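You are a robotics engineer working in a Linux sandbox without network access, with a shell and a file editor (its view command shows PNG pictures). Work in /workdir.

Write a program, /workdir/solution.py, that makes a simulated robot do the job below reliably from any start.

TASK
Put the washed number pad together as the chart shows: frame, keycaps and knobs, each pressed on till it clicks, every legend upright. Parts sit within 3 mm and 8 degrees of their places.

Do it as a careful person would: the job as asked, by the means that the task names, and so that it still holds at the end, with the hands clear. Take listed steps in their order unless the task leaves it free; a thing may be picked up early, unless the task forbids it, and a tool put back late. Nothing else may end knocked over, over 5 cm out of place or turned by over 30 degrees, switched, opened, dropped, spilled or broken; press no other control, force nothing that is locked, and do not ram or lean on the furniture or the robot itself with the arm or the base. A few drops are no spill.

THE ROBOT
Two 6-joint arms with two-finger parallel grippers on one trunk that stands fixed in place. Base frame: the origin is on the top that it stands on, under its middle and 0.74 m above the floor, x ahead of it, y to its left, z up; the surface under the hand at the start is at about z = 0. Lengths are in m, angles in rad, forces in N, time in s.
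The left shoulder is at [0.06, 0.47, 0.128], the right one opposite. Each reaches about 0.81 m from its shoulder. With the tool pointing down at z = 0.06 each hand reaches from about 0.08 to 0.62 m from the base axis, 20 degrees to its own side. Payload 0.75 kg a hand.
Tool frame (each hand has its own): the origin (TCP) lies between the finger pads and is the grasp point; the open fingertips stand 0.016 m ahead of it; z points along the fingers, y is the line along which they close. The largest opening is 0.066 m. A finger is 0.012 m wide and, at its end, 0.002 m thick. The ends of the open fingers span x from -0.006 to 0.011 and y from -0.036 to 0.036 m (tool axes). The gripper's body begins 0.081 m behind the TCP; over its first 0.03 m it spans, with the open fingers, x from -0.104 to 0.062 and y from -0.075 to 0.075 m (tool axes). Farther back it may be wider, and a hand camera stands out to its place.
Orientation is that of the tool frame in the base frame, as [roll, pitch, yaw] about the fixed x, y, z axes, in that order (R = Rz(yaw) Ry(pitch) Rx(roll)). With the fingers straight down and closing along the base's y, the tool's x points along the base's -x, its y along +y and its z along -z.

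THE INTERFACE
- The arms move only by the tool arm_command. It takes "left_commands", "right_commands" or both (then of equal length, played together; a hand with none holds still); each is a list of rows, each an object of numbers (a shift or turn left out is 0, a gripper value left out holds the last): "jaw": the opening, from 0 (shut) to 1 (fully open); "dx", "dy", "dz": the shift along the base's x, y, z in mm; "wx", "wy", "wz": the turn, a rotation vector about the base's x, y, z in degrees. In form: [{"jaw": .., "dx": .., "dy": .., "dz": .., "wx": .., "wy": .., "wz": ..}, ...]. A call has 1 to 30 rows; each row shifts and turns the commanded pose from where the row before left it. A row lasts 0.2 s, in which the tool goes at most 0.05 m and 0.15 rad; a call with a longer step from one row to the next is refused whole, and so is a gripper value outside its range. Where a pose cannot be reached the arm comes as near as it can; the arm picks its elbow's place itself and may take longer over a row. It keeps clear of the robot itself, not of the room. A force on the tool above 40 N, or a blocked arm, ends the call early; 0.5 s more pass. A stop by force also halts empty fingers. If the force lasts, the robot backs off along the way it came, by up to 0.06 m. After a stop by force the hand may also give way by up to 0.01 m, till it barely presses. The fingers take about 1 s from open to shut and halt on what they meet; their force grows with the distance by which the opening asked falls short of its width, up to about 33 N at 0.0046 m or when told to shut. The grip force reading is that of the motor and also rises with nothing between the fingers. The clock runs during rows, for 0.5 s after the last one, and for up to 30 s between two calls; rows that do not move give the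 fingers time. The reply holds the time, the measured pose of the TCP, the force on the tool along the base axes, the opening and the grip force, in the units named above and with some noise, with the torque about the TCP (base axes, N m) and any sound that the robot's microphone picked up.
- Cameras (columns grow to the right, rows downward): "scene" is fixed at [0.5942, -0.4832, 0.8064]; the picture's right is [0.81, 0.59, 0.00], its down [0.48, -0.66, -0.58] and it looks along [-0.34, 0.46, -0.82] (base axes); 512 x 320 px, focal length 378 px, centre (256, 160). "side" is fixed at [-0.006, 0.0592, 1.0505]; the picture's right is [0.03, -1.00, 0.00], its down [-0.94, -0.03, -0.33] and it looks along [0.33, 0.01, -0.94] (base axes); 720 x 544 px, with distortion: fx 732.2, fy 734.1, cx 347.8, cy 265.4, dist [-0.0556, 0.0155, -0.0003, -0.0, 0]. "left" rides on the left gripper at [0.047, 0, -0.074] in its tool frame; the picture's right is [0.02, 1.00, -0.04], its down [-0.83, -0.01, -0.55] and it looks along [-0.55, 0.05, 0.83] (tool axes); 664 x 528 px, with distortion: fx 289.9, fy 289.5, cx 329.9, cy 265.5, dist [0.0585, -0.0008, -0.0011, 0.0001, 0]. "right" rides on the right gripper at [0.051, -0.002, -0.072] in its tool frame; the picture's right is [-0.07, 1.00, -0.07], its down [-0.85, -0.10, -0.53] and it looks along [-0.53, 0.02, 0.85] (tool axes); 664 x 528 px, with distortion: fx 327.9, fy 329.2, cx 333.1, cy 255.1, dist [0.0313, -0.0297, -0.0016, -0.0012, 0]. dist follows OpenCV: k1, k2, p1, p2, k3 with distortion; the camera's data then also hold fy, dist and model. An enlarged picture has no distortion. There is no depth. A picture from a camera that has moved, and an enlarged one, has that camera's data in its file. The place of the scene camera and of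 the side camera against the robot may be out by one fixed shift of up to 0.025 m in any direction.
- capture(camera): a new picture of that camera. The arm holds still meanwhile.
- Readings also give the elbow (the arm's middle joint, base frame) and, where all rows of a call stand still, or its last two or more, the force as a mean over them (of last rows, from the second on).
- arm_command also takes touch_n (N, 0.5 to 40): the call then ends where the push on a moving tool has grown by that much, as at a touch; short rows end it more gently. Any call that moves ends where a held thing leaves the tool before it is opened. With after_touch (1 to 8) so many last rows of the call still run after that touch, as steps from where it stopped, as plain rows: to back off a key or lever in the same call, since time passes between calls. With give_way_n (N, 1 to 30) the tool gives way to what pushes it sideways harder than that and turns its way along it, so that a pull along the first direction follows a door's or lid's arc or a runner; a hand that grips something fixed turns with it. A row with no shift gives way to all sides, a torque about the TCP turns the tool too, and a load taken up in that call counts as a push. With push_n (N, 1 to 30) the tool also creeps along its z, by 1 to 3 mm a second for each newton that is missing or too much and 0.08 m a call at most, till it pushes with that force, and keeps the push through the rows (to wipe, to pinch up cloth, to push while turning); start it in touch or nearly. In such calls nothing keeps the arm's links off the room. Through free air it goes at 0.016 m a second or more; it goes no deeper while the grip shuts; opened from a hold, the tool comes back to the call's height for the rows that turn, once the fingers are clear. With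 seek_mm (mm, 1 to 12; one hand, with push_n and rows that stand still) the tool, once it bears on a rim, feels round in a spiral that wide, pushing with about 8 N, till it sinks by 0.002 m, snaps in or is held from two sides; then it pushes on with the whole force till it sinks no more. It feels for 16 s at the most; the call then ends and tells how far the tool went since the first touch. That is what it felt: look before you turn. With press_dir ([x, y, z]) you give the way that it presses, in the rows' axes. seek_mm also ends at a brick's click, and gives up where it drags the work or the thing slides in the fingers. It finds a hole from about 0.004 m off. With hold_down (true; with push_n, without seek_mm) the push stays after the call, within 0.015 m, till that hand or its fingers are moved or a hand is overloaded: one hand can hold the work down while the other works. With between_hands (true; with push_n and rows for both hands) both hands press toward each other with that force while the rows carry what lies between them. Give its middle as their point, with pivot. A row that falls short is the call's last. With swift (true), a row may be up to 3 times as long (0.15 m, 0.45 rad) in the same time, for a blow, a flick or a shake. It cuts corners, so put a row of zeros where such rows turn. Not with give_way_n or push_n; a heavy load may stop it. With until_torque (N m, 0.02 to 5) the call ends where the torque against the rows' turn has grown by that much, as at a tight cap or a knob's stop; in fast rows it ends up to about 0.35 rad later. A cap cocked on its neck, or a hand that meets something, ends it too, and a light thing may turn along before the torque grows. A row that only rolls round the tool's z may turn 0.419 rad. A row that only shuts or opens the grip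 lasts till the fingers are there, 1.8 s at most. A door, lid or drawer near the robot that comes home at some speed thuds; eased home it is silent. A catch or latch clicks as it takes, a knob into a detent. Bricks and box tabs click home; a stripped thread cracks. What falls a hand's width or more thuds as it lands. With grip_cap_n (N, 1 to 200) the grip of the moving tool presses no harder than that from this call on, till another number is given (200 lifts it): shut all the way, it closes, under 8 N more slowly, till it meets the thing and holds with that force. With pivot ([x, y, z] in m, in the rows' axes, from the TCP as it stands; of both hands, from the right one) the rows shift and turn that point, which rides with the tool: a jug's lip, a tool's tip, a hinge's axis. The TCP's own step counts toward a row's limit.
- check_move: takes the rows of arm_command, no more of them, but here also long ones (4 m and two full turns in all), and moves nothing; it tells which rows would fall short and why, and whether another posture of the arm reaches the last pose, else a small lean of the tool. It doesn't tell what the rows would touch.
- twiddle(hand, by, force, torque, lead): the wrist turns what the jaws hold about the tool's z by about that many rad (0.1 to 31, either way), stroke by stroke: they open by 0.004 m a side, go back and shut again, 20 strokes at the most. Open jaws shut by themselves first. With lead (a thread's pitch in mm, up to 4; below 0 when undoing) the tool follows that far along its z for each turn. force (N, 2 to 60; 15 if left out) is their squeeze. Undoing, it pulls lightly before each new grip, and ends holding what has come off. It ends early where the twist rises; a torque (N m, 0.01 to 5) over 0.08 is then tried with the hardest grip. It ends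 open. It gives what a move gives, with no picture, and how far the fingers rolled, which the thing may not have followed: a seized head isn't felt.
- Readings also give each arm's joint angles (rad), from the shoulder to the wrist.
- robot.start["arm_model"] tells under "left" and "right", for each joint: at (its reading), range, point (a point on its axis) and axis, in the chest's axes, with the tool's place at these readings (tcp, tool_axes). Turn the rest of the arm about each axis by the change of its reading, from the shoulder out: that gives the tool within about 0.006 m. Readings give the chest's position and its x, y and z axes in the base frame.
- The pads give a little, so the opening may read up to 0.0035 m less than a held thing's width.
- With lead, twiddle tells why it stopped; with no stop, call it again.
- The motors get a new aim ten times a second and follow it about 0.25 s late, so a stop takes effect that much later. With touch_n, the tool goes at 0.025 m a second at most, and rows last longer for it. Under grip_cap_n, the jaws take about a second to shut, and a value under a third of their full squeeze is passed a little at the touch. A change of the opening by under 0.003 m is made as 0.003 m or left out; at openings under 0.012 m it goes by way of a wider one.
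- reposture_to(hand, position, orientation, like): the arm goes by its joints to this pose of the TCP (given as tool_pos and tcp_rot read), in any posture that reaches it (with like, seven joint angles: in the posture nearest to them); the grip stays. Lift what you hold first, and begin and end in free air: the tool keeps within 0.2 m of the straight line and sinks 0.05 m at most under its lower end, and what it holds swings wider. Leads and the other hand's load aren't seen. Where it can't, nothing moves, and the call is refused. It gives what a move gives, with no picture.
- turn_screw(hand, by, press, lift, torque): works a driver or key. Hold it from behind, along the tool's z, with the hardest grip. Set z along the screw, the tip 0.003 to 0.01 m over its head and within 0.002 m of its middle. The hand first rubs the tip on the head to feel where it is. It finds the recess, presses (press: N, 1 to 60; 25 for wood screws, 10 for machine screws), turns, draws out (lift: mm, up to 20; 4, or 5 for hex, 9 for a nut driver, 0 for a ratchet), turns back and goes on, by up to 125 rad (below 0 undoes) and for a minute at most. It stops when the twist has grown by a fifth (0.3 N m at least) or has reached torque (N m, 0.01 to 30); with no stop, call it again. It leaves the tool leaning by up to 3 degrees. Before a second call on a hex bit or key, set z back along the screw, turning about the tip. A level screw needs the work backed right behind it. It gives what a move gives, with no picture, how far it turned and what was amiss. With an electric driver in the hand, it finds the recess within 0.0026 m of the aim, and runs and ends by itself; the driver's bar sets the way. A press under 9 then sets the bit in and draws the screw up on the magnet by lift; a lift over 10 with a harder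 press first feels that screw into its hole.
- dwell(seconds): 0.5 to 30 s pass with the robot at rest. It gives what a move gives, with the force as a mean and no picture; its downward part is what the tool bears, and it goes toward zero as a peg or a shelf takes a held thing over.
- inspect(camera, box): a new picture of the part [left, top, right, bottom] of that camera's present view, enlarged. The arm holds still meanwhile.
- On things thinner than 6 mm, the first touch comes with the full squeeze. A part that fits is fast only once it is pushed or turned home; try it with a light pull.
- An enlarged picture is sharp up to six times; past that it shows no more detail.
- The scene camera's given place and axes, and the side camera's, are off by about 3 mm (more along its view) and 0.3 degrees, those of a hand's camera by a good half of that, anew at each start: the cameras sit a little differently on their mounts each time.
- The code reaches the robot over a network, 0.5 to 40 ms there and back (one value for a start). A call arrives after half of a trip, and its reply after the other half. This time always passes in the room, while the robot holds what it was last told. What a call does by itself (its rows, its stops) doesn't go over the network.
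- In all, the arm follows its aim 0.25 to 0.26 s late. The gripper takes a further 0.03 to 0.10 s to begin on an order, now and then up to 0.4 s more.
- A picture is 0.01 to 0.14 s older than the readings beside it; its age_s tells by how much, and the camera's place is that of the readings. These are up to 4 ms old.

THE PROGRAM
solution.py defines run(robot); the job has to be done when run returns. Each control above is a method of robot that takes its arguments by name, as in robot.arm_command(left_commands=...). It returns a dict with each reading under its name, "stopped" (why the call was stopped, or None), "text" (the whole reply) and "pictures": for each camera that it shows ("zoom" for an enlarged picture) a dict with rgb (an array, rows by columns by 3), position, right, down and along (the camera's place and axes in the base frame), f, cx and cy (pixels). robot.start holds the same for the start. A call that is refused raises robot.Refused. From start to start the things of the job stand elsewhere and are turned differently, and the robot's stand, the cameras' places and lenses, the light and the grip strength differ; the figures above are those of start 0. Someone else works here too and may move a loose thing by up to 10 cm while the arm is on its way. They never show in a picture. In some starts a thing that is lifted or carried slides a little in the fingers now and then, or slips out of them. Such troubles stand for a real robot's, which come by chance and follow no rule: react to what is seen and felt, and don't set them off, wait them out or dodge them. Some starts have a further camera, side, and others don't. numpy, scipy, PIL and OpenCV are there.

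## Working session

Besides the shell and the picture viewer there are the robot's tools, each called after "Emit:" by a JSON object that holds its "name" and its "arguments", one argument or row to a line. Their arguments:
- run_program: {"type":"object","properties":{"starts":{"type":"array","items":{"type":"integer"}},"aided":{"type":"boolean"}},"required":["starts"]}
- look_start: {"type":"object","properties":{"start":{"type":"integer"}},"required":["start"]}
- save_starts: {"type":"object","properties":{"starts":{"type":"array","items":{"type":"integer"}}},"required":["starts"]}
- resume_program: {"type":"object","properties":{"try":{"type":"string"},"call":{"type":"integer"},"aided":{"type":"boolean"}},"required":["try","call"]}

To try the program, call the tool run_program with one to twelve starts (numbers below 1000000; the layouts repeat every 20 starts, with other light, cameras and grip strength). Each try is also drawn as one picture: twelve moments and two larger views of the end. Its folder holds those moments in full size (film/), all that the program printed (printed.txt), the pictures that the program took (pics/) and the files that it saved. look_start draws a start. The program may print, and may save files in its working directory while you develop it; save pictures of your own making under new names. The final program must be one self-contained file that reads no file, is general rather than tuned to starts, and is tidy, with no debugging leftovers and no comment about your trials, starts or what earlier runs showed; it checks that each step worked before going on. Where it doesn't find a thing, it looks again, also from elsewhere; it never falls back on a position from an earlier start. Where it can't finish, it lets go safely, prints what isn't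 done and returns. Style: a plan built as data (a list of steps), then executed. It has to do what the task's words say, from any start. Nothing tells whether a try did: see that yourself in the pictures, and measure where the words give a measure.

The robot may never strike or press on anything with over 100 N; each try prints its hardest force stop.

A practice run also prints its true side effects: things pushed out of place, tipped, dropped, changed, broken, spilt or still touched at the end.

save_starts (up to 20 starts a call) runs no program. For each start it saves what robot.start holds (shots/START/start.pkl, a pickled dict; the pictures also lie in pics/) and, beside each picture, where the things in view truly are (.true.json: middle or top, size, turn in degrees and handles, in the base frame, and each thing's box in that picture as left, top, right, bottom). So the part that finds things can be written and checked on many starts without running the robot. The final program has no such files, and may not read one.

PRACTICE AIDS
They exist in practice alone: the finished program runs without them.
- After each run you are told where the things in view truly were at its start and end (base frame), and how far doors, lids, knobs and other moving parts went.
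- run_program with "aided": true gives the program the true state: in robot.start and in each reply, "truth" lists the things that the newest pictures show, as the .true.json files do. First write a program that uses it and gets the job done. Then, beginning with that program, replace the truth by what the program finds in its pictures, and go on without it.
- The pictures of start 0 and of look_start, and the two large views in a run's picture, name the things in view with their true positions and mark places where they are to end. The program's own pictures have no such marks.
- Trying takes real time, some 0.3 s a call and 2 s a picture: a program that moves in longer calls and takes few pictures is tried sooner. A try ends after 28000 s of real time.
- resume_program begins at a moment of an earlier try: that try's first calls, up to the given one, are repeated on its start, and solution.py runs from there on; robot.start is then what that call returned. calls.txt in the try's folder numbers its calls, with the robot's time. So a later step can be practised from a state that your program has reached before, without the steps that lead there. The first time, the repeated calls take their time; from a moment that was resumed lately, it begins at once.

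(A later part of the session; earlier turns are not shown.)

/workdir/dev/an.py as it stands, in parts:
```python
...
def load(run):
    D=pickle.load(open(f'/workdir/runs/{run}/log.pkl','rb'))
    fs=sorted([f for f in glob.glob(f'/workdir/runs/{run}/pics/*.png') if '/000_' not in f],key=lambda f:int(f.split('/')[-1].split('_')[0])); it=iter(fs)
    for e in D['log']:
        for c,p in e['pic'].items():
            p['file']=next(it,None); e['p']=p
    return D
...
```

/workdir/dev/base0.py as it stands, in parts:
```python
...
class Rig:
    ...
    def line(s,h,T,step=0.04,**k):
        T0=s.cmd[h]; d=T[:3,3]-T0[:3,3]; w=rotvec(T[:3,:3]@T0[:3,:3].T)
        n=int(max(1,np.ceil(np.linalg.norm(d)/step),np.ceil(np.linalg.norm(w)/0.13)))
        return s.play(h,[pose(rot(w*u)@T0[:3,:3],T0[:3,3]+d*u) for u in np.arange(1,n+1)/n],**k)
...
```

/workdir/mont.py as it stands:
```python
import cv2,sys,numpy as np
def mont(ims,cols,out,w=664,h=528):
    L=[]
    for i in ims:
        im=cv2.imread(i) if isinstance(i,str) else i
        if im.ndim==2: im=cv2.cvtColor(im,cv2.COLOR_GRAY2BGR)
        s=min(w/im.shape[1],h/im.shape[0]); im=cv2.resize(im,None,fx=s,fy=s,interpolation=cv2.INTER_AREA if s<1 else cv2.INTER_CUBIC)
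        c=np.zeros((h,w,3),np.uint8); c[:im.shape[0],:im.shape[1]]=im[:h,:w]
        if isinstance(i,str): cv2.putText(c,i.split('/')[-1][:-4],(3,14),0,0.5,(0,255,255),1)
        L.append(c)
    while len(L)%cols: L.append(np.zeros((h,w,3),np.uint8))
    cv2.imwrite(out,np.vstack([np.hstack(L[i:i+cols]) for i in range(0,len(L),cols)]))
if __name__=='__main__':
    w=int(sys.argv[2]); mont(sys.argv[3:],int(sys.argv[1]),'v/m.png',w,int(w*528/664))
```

View /workdir/v/m.png

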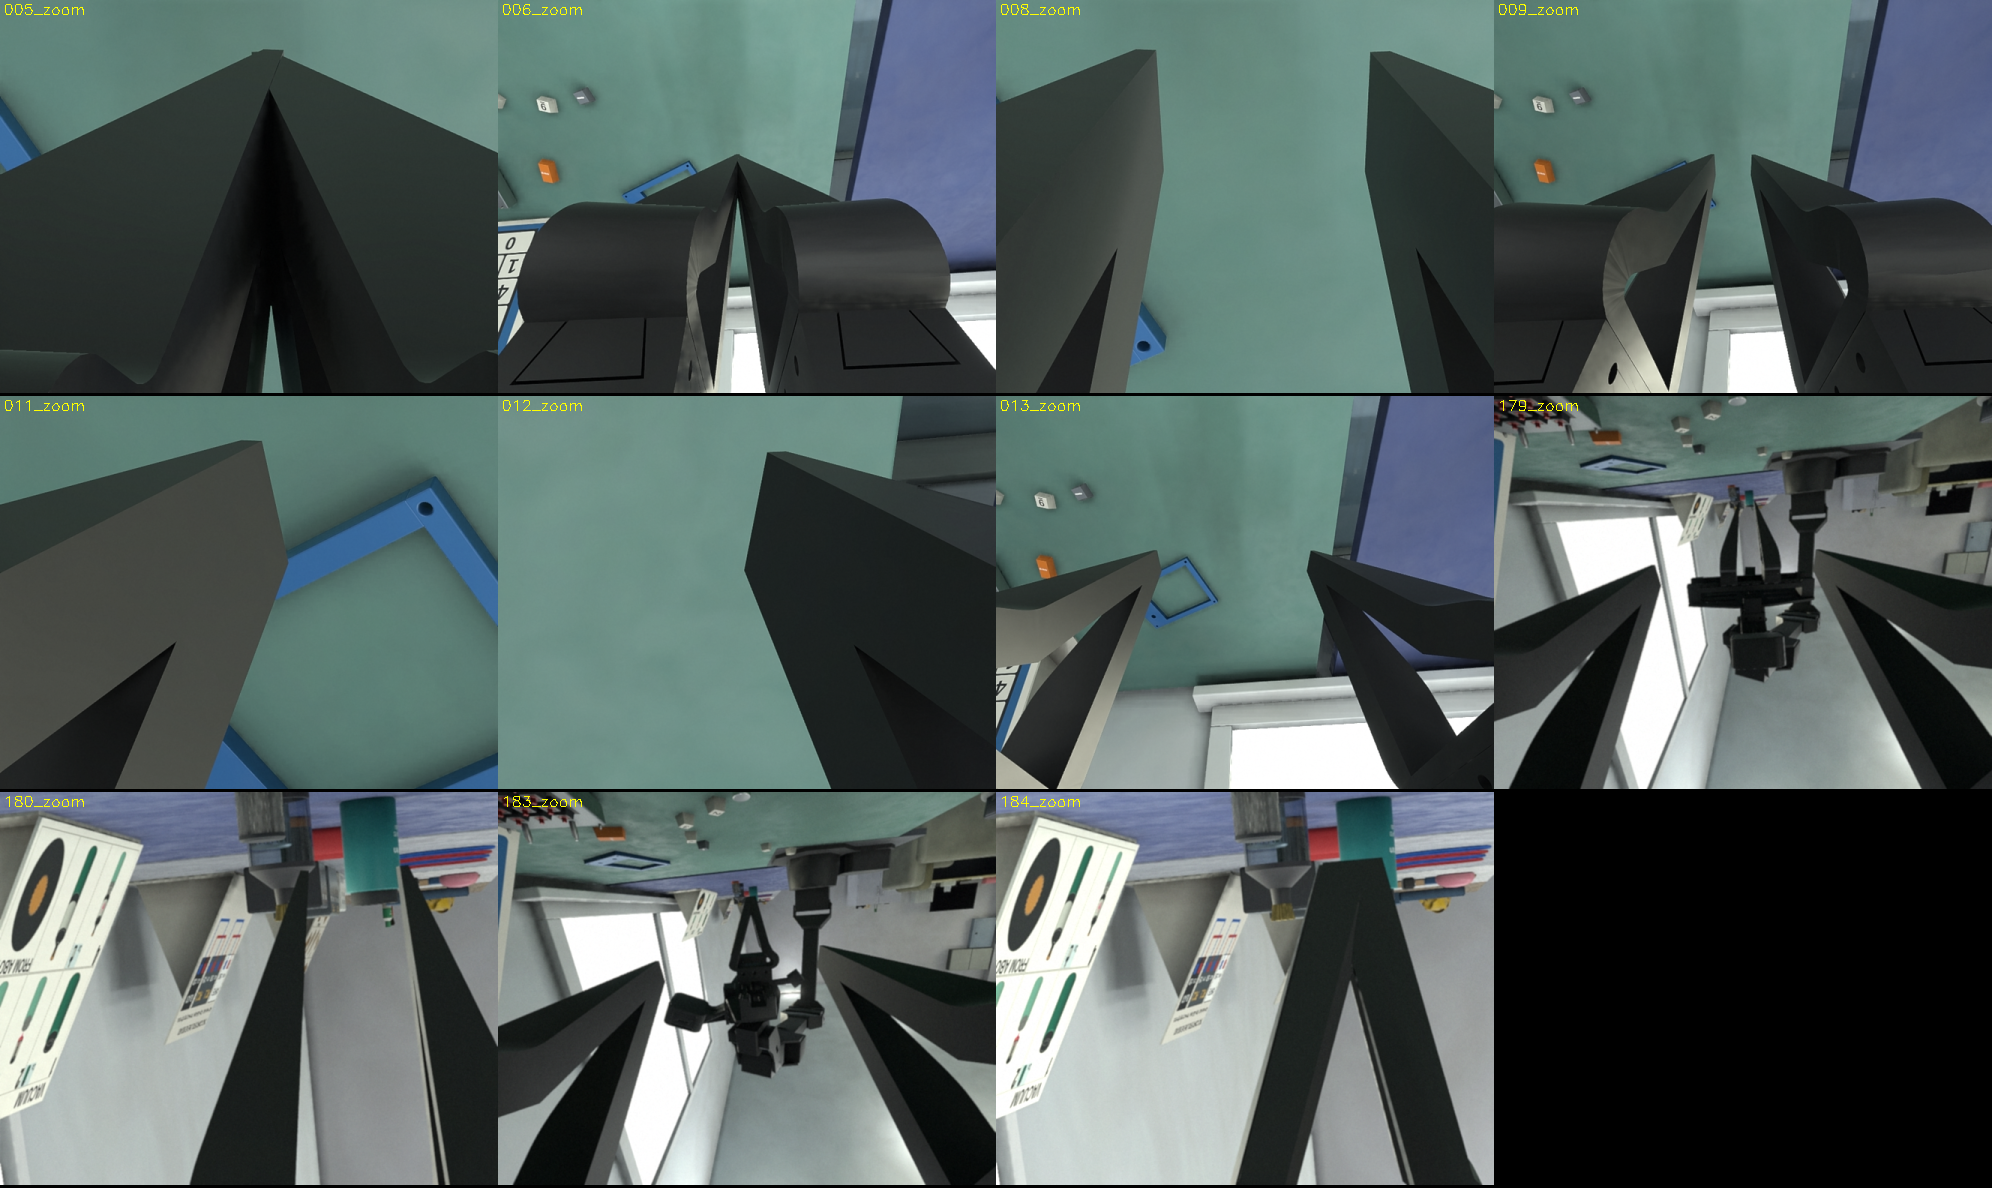

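View /workdir/start0/pics/000_side.png

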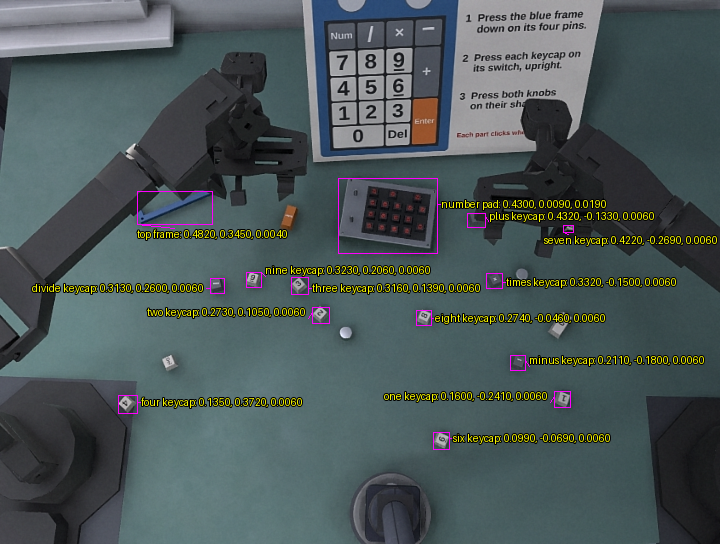

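```bash
cd /workdir/dev && cat > b1.py <<'E'
from an import *
L=[];S=[]
for r in (0,5,14,16):
    D=load('006_start%d'%r)
    L+=[e['p']['file'] for e in D['log'] if 'p' in e and e['tag'].startswith('cap')][:12:2]
    if r in (5,16): S+=[e['p']['file'] for e in D['log'] if 'p' in e and e['tag']=='survey']
mont(L,6,'/workdir/v/m.png',332,264)
mont(S,4,'/workdir/v/m2.png',498,396)
E
python3 b1.py | tail -30
```

```text
(no output)
```

View /workdir/v/m.png

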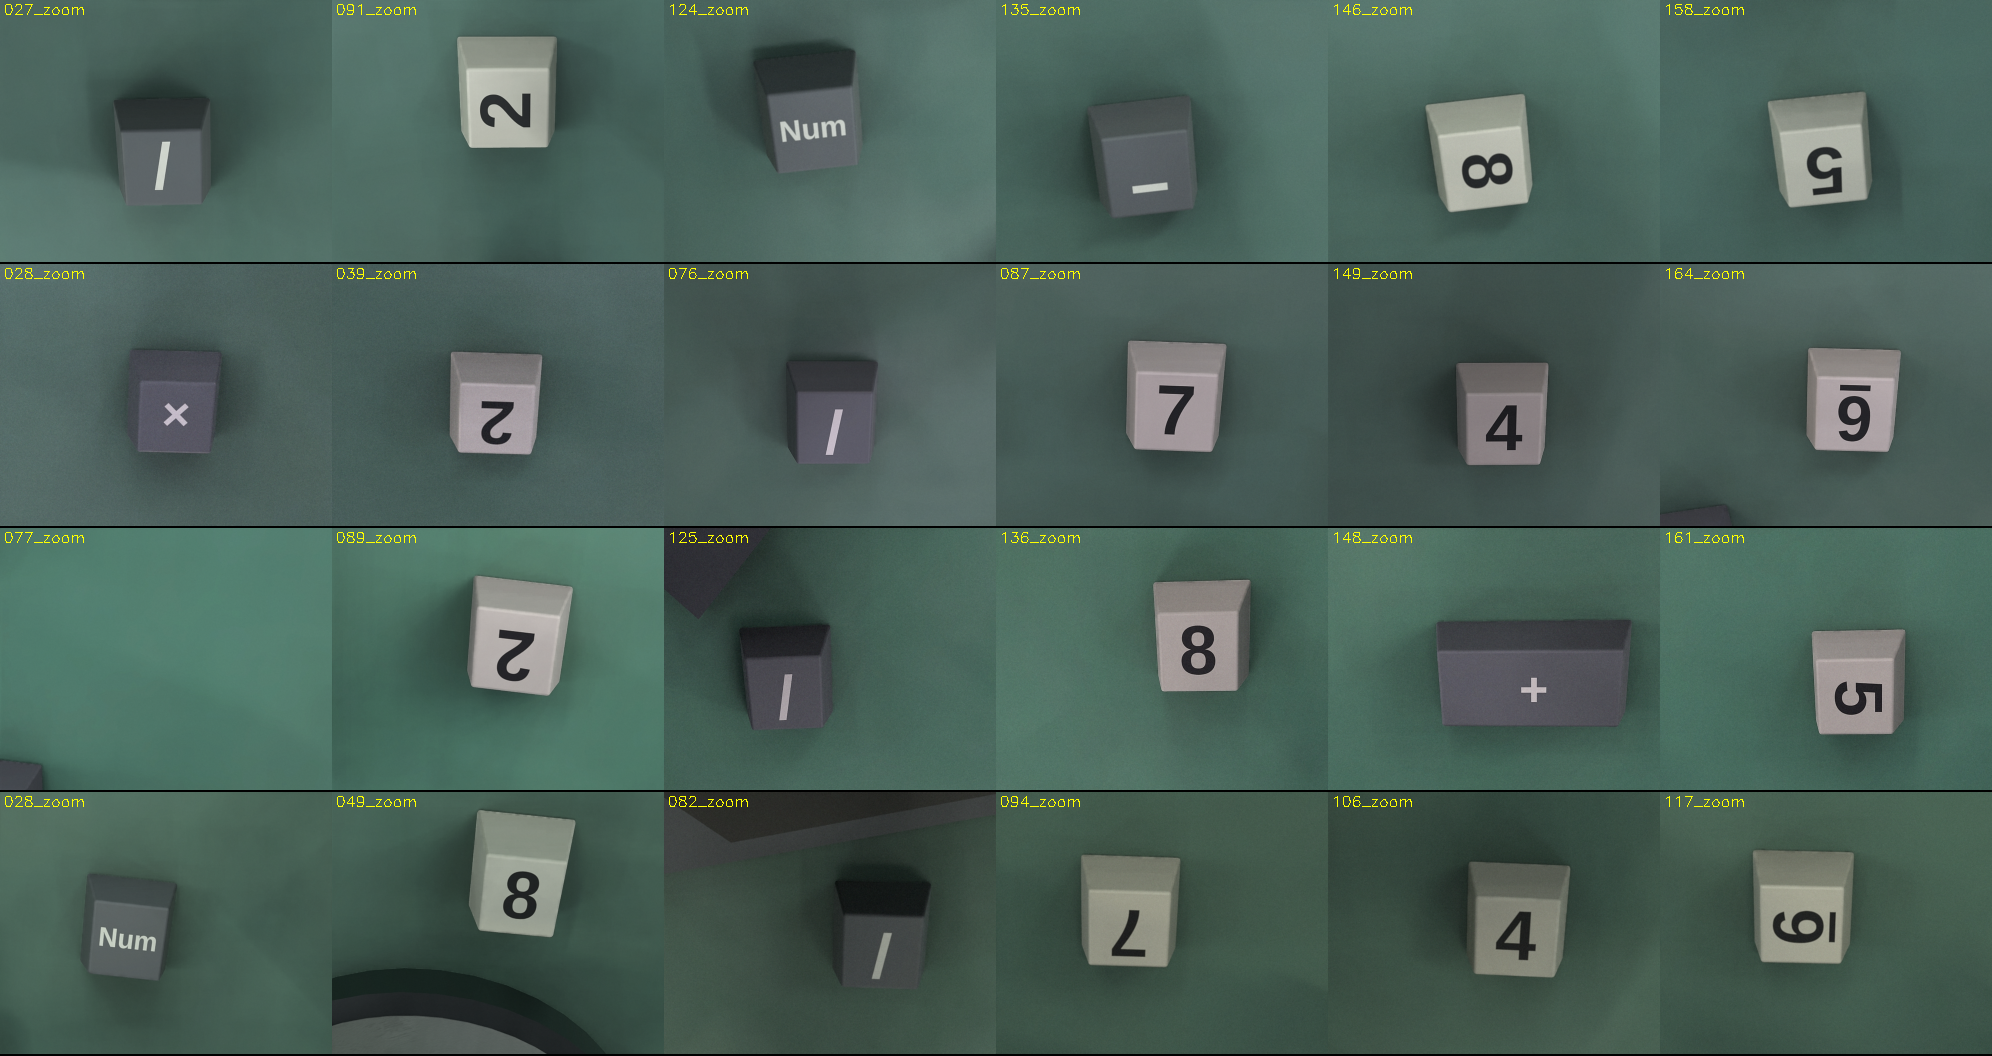

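View /workdir/v/m2.png

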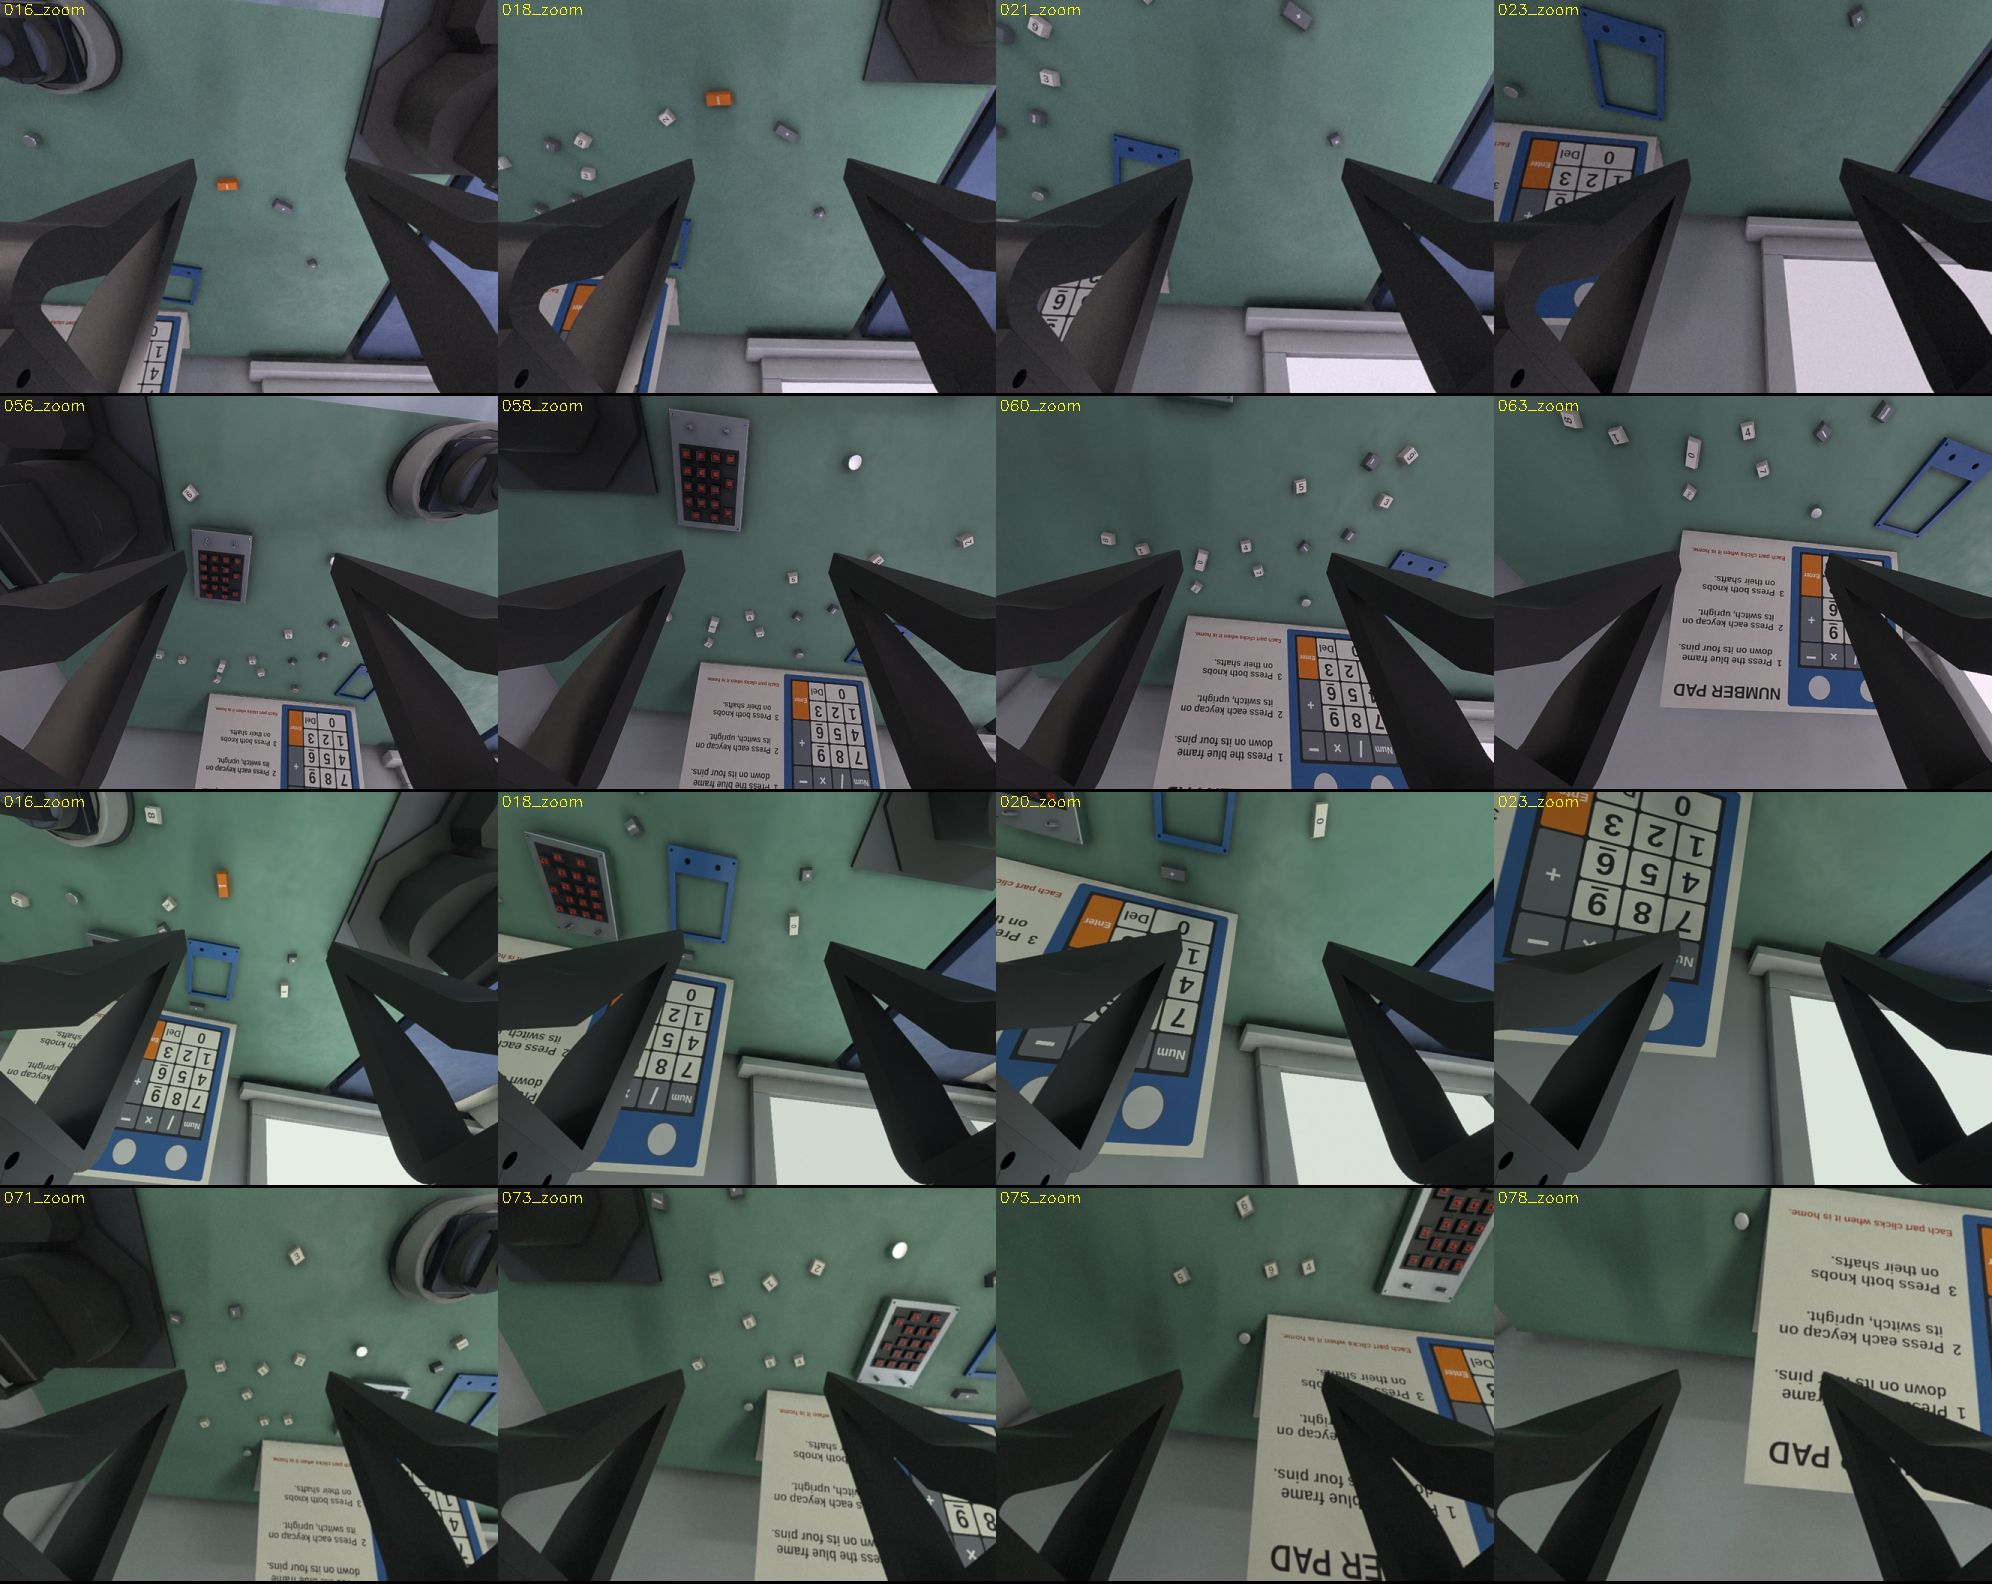

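```bash
mkdir -p /workdir/src && cd /workdir/src && cat > a_geom.py <<'E'
import base64
import zlib

import cv2
import numpy as np
from scipy.optimize import least_squares
from scipy.spatial.transform import Rotation

MM = 0.001
DEG = np.pi / 180
UP = np.array([0.0, 0.0, 1.0])


# ---------------------------------------------------------------- poses

def rot(vector):
    return cv2.Rodrigues(np.asarray(vector, float))[0]


def rotvec(R):
    return Rotation.from_matrix(R).as_rotvec()


def rz(angle):
    return rot([0, 0, angle])


def pose(R=np.eye(3), p=(0, 0, 0)):
    T = np.eye(4)
    T[:3, :3], T[:3, 3] = R, p
    return T


def shift(x=0.0, y=0.0, z=0.0):
    return pose(p=(x, y, z))


def inv(T):
    return pose(T[:3, :3].T, -T[:3, :3].T @ T[:3, 3])


def act(T, points):
    return np.asarray(points, float) @ T[:3, :3].T + T[:3, 3]


def norm(v):
    return np.linalg.norm(v, axis=-1)


def unit(v):
    return v / np.maximum(norm(v), 1e-12)[..., None]


def wrap(angle, period=2 * np.pi):
    return (angle + period / 2) % period - period / 2


def yaw_of(T):
    return np.arctan2(T[1, 0] - T[0, 1], T[0, 0] + T[1, 1])


def tilt_of(T):
    return np.arccos(np.clip(abs(T[2, 2]), 0, 1))


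def level(T):
    return pose(rz(yaw_of(T)), T[:3, 3])


def ring(radius, z=0.0, centre=(0, 0), n=16):
    a = np.arange(n) * 2 * np.pi / n
    return np.c_[centre[0] + radius * np.cos(a), centre[1] + radius * np.sin(a), np.full(n, z)]


def oblong(x0, x1, y0, y1, z):
    return np.array([[x0, y0, z], [x1, y0, z], [x1, y1, z], [x0, y1, z]], float)


E
cat > c_view.py <<'E'
# ---------------------------------------------------------------- fitting edge models to pictures

class Shape:
    """Edges of a solid, each with the normals of the two faces that meet in it."""

    def __init__(self):
        self.ends, self.faces, self.smooth = np.zeros((0, 2, 3)), np.zeros((0, 2, 3)), np.zeros(0, bool)

    def add(self, a, b, face=UP, other=UP, smooth=False):
        a, b, face, other = np.broadcast_arrays(a, b, face, other)
        self.ends = np.r_[self.ends, np.stack([a, b], 1)]
        self.faces = np.r_[self.faces, np.stack([face, other], 1)]
        self.smooth = np.r_[self.smooth, np.full(len(a), smooth)]
        return self

    def loop(self, points):
        return self.add(points, np.roll(points, -1, 0))

    def wall(self, low, high, smooth=False):
        """The wall between two loops: anticlockwise round a solid, clockwise round a hole."""
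        out = unit(np.cross(np.roll(low, -1, 0) - low, high - low))
        self.add(high, np.roll(high, -1, 0), out, UP).add(low, np.roll(low, -1, 0), out, -UP)
        return self.add(low, high, out, np.roll(out, 1, 0), smooth)

    def seen_from(self, eye):
        front = (self.faces * unit(eye - self.ends.mean(1))[:, None]).sum(2) > 0
        return self.ends[np.where(self.smooth, front[:, 0] != front[:, 1], front.any(1))]


class View:
    """An undistorted picture. `pose` is its camera's; `clear` marks the pixels that the hand doesn't hide."""

    def __init__(self, picture, camera):
        self.rgb = cv2.GaussianBlur(np.asarray(picture["rgb"], np.float32), (0, 0), 0.7)
        self.tone = np.sqrt(self.rgb + 4)
        self.f, self.c = picture["f"], np.array([picture["cx"], picture["cy"]])
        self.pose = camera
        self.clear = np.ones(self.rgb.shape[:2], np.uint8)

    def project(self, points):
        X = act(inv(self.pose), points)
        return X[..., :2] / np.maximum(X[..., 2:], 1e-3) * self.f + self.c

    def rays(self, pixels):
        xy = (np.asarray(pixels, float) - self.c) / self.f
        return np.concatenate([xy, np.ones_like(xy[..., :1])], -1) @ self.pose[:3, :3].T

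    def on_plane(self, pixels, z):
        rays = self.rays(pixels)
        return self.pose[:3, 3] + rays * (z - self.pose[2, 3]) / np.minimum(rays[..., 2:], -1e-3)

    def hide(self, points):
        hull = cv2.convexHull(np.clip(self.project(points), -2e4, 2e4).astype(np.int32))
        cv2.fillConvexPoly(self.clear, hull, 0)

    def shows(self, points):
        return sample(self.clear, self.project(points).reshape(1, -1, 2), cv2.BORDER_CONSTANT)[0] > 0

    def flat(self, T, half, size):
        """The square of that half width in the xy plane of T, as seen from straight above."""
        u = ((np.arange(size) + 0.5) / size * 2 - 1) * half
        x, y = np.meshgrid(u, -u)
        return sample(self.rgb, self.project(act(T, np.dstack([x, y, 0 * x]))))

    def pieces(self, shape, T, length):
        """The edges of a shape that show here, cut into pieces about that many pixels long."""
        ends = shape.seen_from(act(inv(T), self.pose[:3, 3]))
        px = self.project(act(T, ends))
        count = np.clip(np.round(norm(px[:, 1] - px[:, 0]) / length), 1, 80).astype(int)
        edge = np.repeat(np.arange(len(ends)), count)
        index = np.concatenate([np.arange(n) for n in count])
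        u = (index[:, None] + [0.1, 0.9]) / count[edge, None]
        cut = ends[edge, :1] + u[..., None] * (ends[edge, 1:] - ends[edge, :1])
        return cut[self.shows(act(T, cut)).reshape(-1, 2).all(1)]

    def edges_near(self, px, reach):
        """Looks across each piece for an edge: its place, its normal and its strength."""
        along = px[:, 1] - px[:, 0]
        normal = unit(along)[:, ::-1] * [1, -1]
        steps = np.arange(-reach - 2, reach + 3)
        across = steps[None, :, None] * normal[:, None]
        profile = np.mean([sample(self.tone, (px[:, 0] + u * along)[:, None] + across)
                           for u in np.linspace(0, 1, 9)], 0)
        slope = norm(profile[:, 2:] - profile[:, :-2])
        left, mid, right = slope[:, :-2], slope[:, 1:-1], slope[:, 2:]
        merit = np.sqrt(mid) * (mid >= left) * (mid >= right) / (1 + (steps[2:-2] / reach) ** 2)
        best = np.arange(len(px)), merit.argmax(1)
        bend = np.minimum(left[best] - 2 * mid[best] + right[best], -1e-6)
        offset = best[1] - reach + np.clip(0.5 * (left[best] - right[best]) / bend, -1, 1)
        return px.mean(1) + offset[:, None] * normal, normal, mid[best] * (merit[best] > 0)


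def sample(image, pixels, border=cv2.BORDER_REPLICATE):
    pixels = np.clip(pixels, -3e4, 3e4).astype(np.float32)
    return cv2.remap(image, pixels[..., 0], pixels[..., 1], cv2.INTER_LINEAR, borderMode=border)


def nudged(T, x):
    return T @ pose(rot(x[3:]), x[:3])


def fit(views, shape, T, spread, reaches=(8, 4, 2, 2), prior=None):
    """Moves a shape onto the edges in the views.

    `spread` says how far the pose may be off `prior` (x, y, z and three turns, in its own axes).
    Returns the pose and the share of the shape's edges that was found.
    """
    prior = T if prior is None else prior
    share = 0.0
    for reach in reaches:
        marks = []
        for view in views:
            cut = view.pieces(shape, T, 18)
            if len(cut):
                marks.append((view, cut.mean(1), *view.edges_near(view.project(act(T, cut)), reach)))
        if not marks:
            return T, 0.0
        strength = np.concatenate([mark[4] for mark in marks])

        def misses(T):
            off = inv(prior) @ T
            edges = [((view.project(act(T, P)) - at) * normal).sum(1) for view, P, at, normal, _ in marks]
            return np.concatenate(edges + [np.r_[off[:3, 3], rotvec(off[:3, :3])] / spread])

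        for scale in (0.6, 0.35, 0.25, 0.25):
            miss = misses(T)
            J = np.array([misses(nudged(T, d)) - miss for d in np.eye(6) * 1e-6]).T / 1e-6
            weight = np.r_[np.minimum(strength / 0.4, 1) ** 2 / (1 + (miss[:-6] / (scale * reach)) ** 2), np.ones(6)]
            T = nudged(T, -np.linalg.solve(J.T * weight @ J, J.T * weight @ miss))
        share = np.sum((abs(misses(T)[:-6]) < 1.2) & (strength > 0.12)) / max(len(strength), 12)
    return T, share


def hunt(view, shape, poses, radius, grain=0.45 * MM):
    """Slides the outline of each pose over the picture. Returns (score, shift in pixels, pose), best first."""
    depth = act(inv(view.pose), act(poses[0], shape.ends.mean((0, 1))))[2]
    k = min(1.0, depth / view.f / grain)
    small = cv2.GaussianBlur(cv2.resize(view.tone, None, fx=k, fy=k, interpolation=cv2.INTER_AREA), (0, 0), 0.8)
    r = int(radius * view.f * k / depth) + 1
    gx, gy = (np.pad(cv2.Sobel(small, -1, *d, ksize=1), ((r + 2,) * 2, (r + 2,) * 2, (0, 0))) for d in ((1, 0), (0, 1)))
    found = []
    for T in poses:
        px = (view.project(act(T, view.pieces(shape, T, 22 / k))) + 0.5) * k - 0.5
        score, total = np.zeros((2 * r + 1, 2 * r + 1), np.float32), 1e-6
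        for a, b in px:
            length = float(norm(b - a))
            spots = np.round(np.linspace(a, b, int(length / 4) + 2)).astype(int) + 2
            sx, sy = (sum(g[y:y + 2 * r + 1, x:x + 2 * r + 1] for x, y in spots) for g in (gx, gy))
            tx, ty = (float(t) / len(spots) for t in unit(b - a))
            power = cv2.transform((sx * ty - sy * tx) ** 2, np.ones((1, 3))) ** 0.5
            score += length * power / (power + 0.35)
            total += length
        _, best, _, at = cv2.minMaxLoc(score)
        found.append((best / total, (np.array(at) - r) / k, T))
    return sorted(found, key=lambda item: -item[0])


def slid(view, T, pixels, height=0.0):
    """The pose moved level so that its point at that height shifts by so many pixels."""
    point = act(T, [0, 0, height])
    return shift(*(view.on_plane(view.project(point) + pixels, point[2]) - point)) @ T


E
cat > ../dev/t.py <<'E'
import sys,glob,pickle,time,json,os
sys.path.insert(0,'/workdir')
from mont import mont
for f in sorted(glob.glob('/workdir/src/[a-y]_*.py')): exec(compile(open(f).read(),f,'exec'))
np.set_printoptions(precision=3,suppress=True,linewidth=200)
def load(run):
    run=glob.glob(f'/workdir/runs/{run}')[0]
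    D=pickle.load(open(f'{run}/log.pkl','rb'))
    fs=sorted([f for f in glob.glob(f'{run}/pics/*.png') if '/000_' not in f],key=lambda f:int(f.split('/')[-1].split('_')[0])); it=iter(fs)
    for e in D['log']:
        for c,p in e['pic'].items():
            p['file']=next(it,None); e['p']=p
    return D
def campose(p): return pose(Rotation.from_matrix(np.array([p['right'],p['down'],p['along']]).T).as_matrix(),p['position'])
def mkview(p,C=None): return View(dict(p,rgb=cv2.imread(p['file'])[:,:,::-1]),campose(p) if C is None else C)
def draw(view,items,gain=1.3):
    im=np.clip(view.rgb[:,:,::-1]*gain,0,255).astype(np.uint8).copy(); im[view.clear==0]=im[view.clear==0]//2+np.array([40,0,40],np.uint8)
    for shape,T in items:
        for a,b in view.project(act(T,view.pieces(shape,T,18))): cv2.line(im,tuple((a*16).astype(int)),tuple((b*16).astype(int)),(0,255,255),1,cv2.LINE_AA,4)
    return im
E
cd ../dev && cat > b2.py <<'E'
from t import *
def cap(t,h,long=0,a=9):
    e=long*9.525
    return Shape().wall(oblong(-a-e,a+e,-a,a,0)*MM,oblong(-t-e,t+e,-t,t,h)*MM)
L=[];out=[]
for r in (0,5,14,16):
    D=load('006_start%d'%r); s=[t for t in D['start']['truth'] if 'pad' in t['name']][0]['size']; print(r,s)
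    for e in D['log']:
        if 'p' in e and e['tag'].startswith('cap') and 'plus' not in e['tag']:
            v=mkview(e['p']); c=v.on_plane([332,262],0.006)*[1,1,0]; t0=time.time()
            sh=cap(7.3,12); sc,d,T=hunt(v,sh,[pose(rz(a*DEG),c) for a in range(0,90,5)],0.018)[0]; T=slid(v,T,d,.008); t1=time.time()
            T,share=fit([v],sh,T,np.array([.005,.005,.01,.02,.02,.1]),(12,8,4,2,2))
            if share<.4: continue
            x=np.r_[np.zeros(6),7.3,12]
            for reach in (5,3,2):
                sh=cap(*x[6:]); T1=nudged(T,x[:6]); cut=v.pieces(sh,T1,18); at,n,st=v.edges_near(v.project(act(T1,cut)),reach); P=cut.mean(1); u=P[:,2:]/x[7]/MM; t_=x[6]
                def f(y):
                    Q=np.c_[P[:,:2]*(9+(y[6]-9)*u)/(9+(t_-9)*u),u*y[7]*MM]
                    return np.r_[((v.project(act(nudged(T,y[:6]),Q))-at)*n).sum(1)*np.minimum(st/.4,1),y[3:5]/.03]
                res=least_squares(f,x,loss='cauchy',f_scale=.5,x_scale=[.001]*3+[.01]*3+[1,1]); x=res.x
            out.append([sc,share,x[6],x[7],np.median(abs(res.fun)),t1-t0,time.time()-t1]); L.append(draw(v,[(cap(*x[6:]),nudged(T,x[:6]))]))
    print(np.median(out,0),np.std(out,0),np.min(out,0),len(out)); out=[]
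mont(L[::4][:12],4,'/workdir/v/m.png',498,396)
E
python3 b2.py
```

```text
0 [0.097, 0.138, 0.038]
[ 0.862  0.699  7.084 11.94   0.105  0.03   0.035] [0.096 0.059 0.127 0.732 0.052 0.001 0.005] [ 0.609  0.597  7.038 10.015  0.073  0.028  0.029] 12
5 [0.091, 0.131, 0.036]
[ 0.654  0.586  7.331 12.49   0.126  0.03   0.03 ] [0.056 0.077 0.06  0.625 0.03  0.002 0.002] [ 0.534  0.493  7.265 11.466  0.075  0.029  0.028] 10
14 [0.098, 0.14, 0.039]
[ 0.693  0.646  7.346 11.796  0.118  0.031  0.03 ] [0.044 0.076 0.07  0.882 0.063 0.002 0.003] [ 0.626  0.489  7.162 10.301  0.055  0.03   0.028] 11
16 [0.092, 0.131, 0.037]
[ 0.692  0.559  7.364 12.866  0.151  0.029  0.035] [0.054 0.065 0.071 0.865 0.049 0.001 0.004] [ 0.543  0.414  7.167 10.715  0.051  0.028  0.028] 11
```

View /workdir/v/m.png

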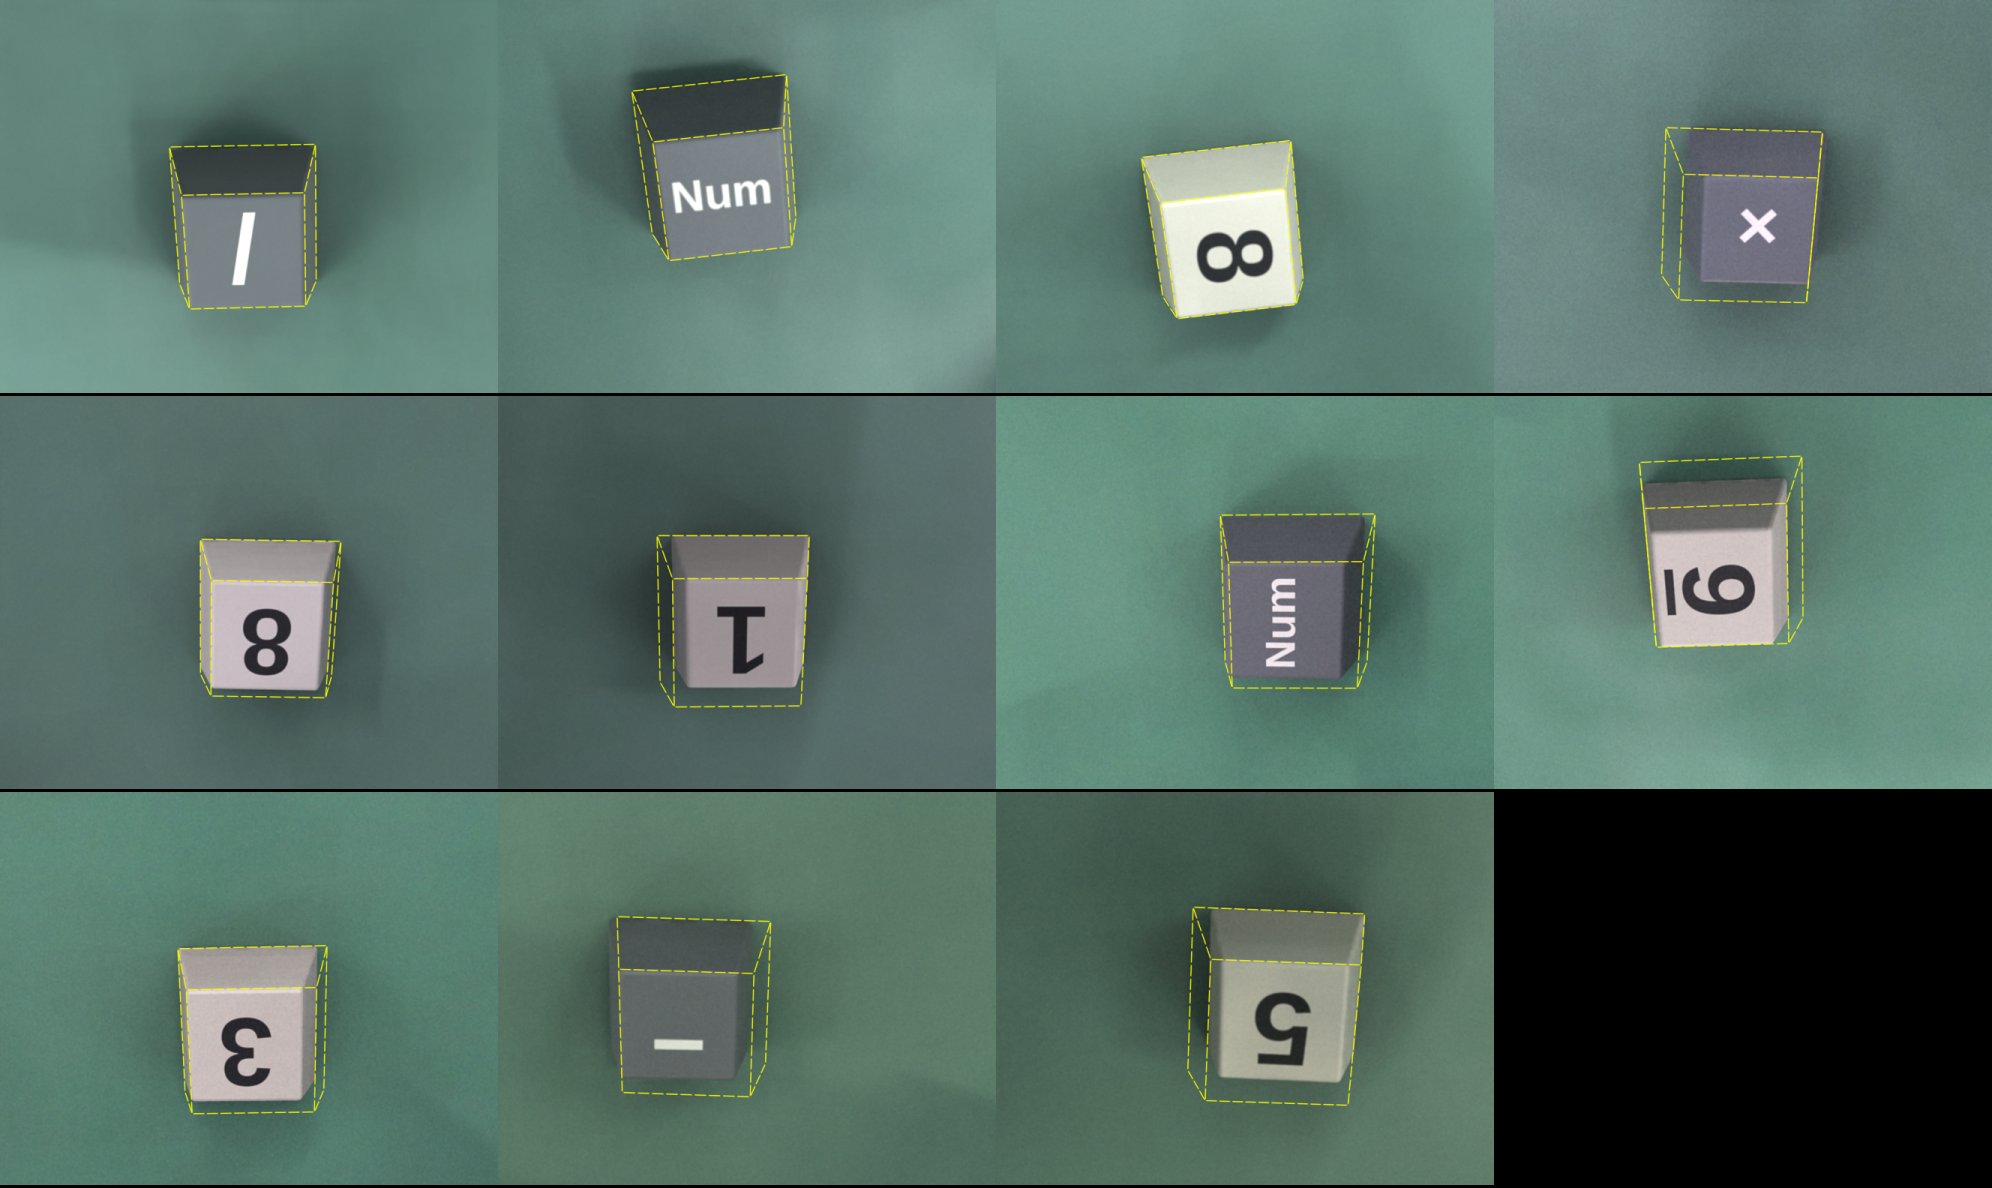

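```bash
cd /workdir/src && cat >> c_view.py <<'E'
def farther(view, T, factor):
    return shift(*(factor - 1) * (T[:3, 3] - view.pose[:3, 3])) @ T


def locate(view, shape, T, yaws, radius, depth_doubt, tilt_doubt=0.01):
    """Finds a shape within `radius` of T, turned by one of `yaws`. Returns its pose and the share of edges found."""
    middle = shape.ends.mean((0, 1))[2]
    depths = 1 + 0.04 * np.arange(-round(depth_doubt / 0.04), round(depth_doubt / 0.04) + 1)
    rough = hunt(view, shape, [farther(view, T @ pose(rz(a)), d) for a in yaws for d in depths], radius)
    results = []
    for _, pixels, T in rough[:3]:
        T = slid(view, T, pixels, middle)
        near = [farther(view, T @ pose(rz(a * DEG)), d) for a in (-2.5, 0, 2.5) for d in (0.96, 0.98, 1, 1.02, 1.04)]
        _, pixels, T = hunt(view, shape, near, 1.5 * MM, 0.25 * MM)[0]
        reach = int(np.clip(0.5 * MM * view.f / norm(T[:3, 3] - view.pose[:3, 3]), 2, 8))
        spread = np.array([0.005, 0.005, 0.005, tilt_doubt, tilt_doubt, 0.1])
        results.append(fit([view], shape, slid(view, T, pixels, middle), spread, (reach, max(2, reach // 2), 2)))
        if results[-1][1] > 0.8:
            break
    return max(results, key=lambda result: result[1])


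E
cd ../dev && python3 - <<'E'
s=open('b2.py').read()
s=s.replace("sh=cap(7.3,12); sc,d,T=hunt(v,sh,[pose(rz(a*DEG),c) for a in range(0,90,5)],0.018)[0]; T=slid(v,T,d,.008); t1=time.time()","sh=cap(7.05,12); sc=0")
s=s.replace("T,share=fit([v],sh,T,np.array([.005,.005,.01,.02,.02,.1]),(12,8,4,2,2))","T,share=locate(v,sh,farther(v,pose(p=c),1.05),np.arange(0,90,7.5)*DEG,0.018,0.08); t1=time.time()")
open('b2.py','w').write(s)
E
python3 b2.py
```

```text
0 [0.097, 0.138, 0.038]
[ 0.     0.925  7.043 12.056  0.102  0.118  0.017] [0.    0.054 0.046 0.198 0.047 0.024 0.003] [ 0.     0.795  6.936 11.717  0.071  0.113  0.015] 12
5 [0.091, 0.131, 0.036]
[ 0.     0.903  7.057 11.898  0.085  0.12   0.019] [0.    0.053 0.121 0.709 0.035 0.02  0.004] [ 0.     0.789  6.836 10.84   0.071  0.109  0.012] 12
14 [0.098, 0.14, 0.039]
[ 0.     0.816  7.098 11.177  0.127  0.127  0.021] [0.    0.084 0.178 0.631 0.069 0.029 0.007] [ 0.     0.667  6.815 10.444  0.056  0.117  0.013] 11
16 [0.092, 0.131, 0.037]
[ 0.     0.896  7.045 12.103  0.092  0.119  0.017] [0.    0.067 0.059 0.755 0.096 0.027 0.002] [ 0.     0.718  6.853 10.734  0.05   0.113  0.015] 13
```

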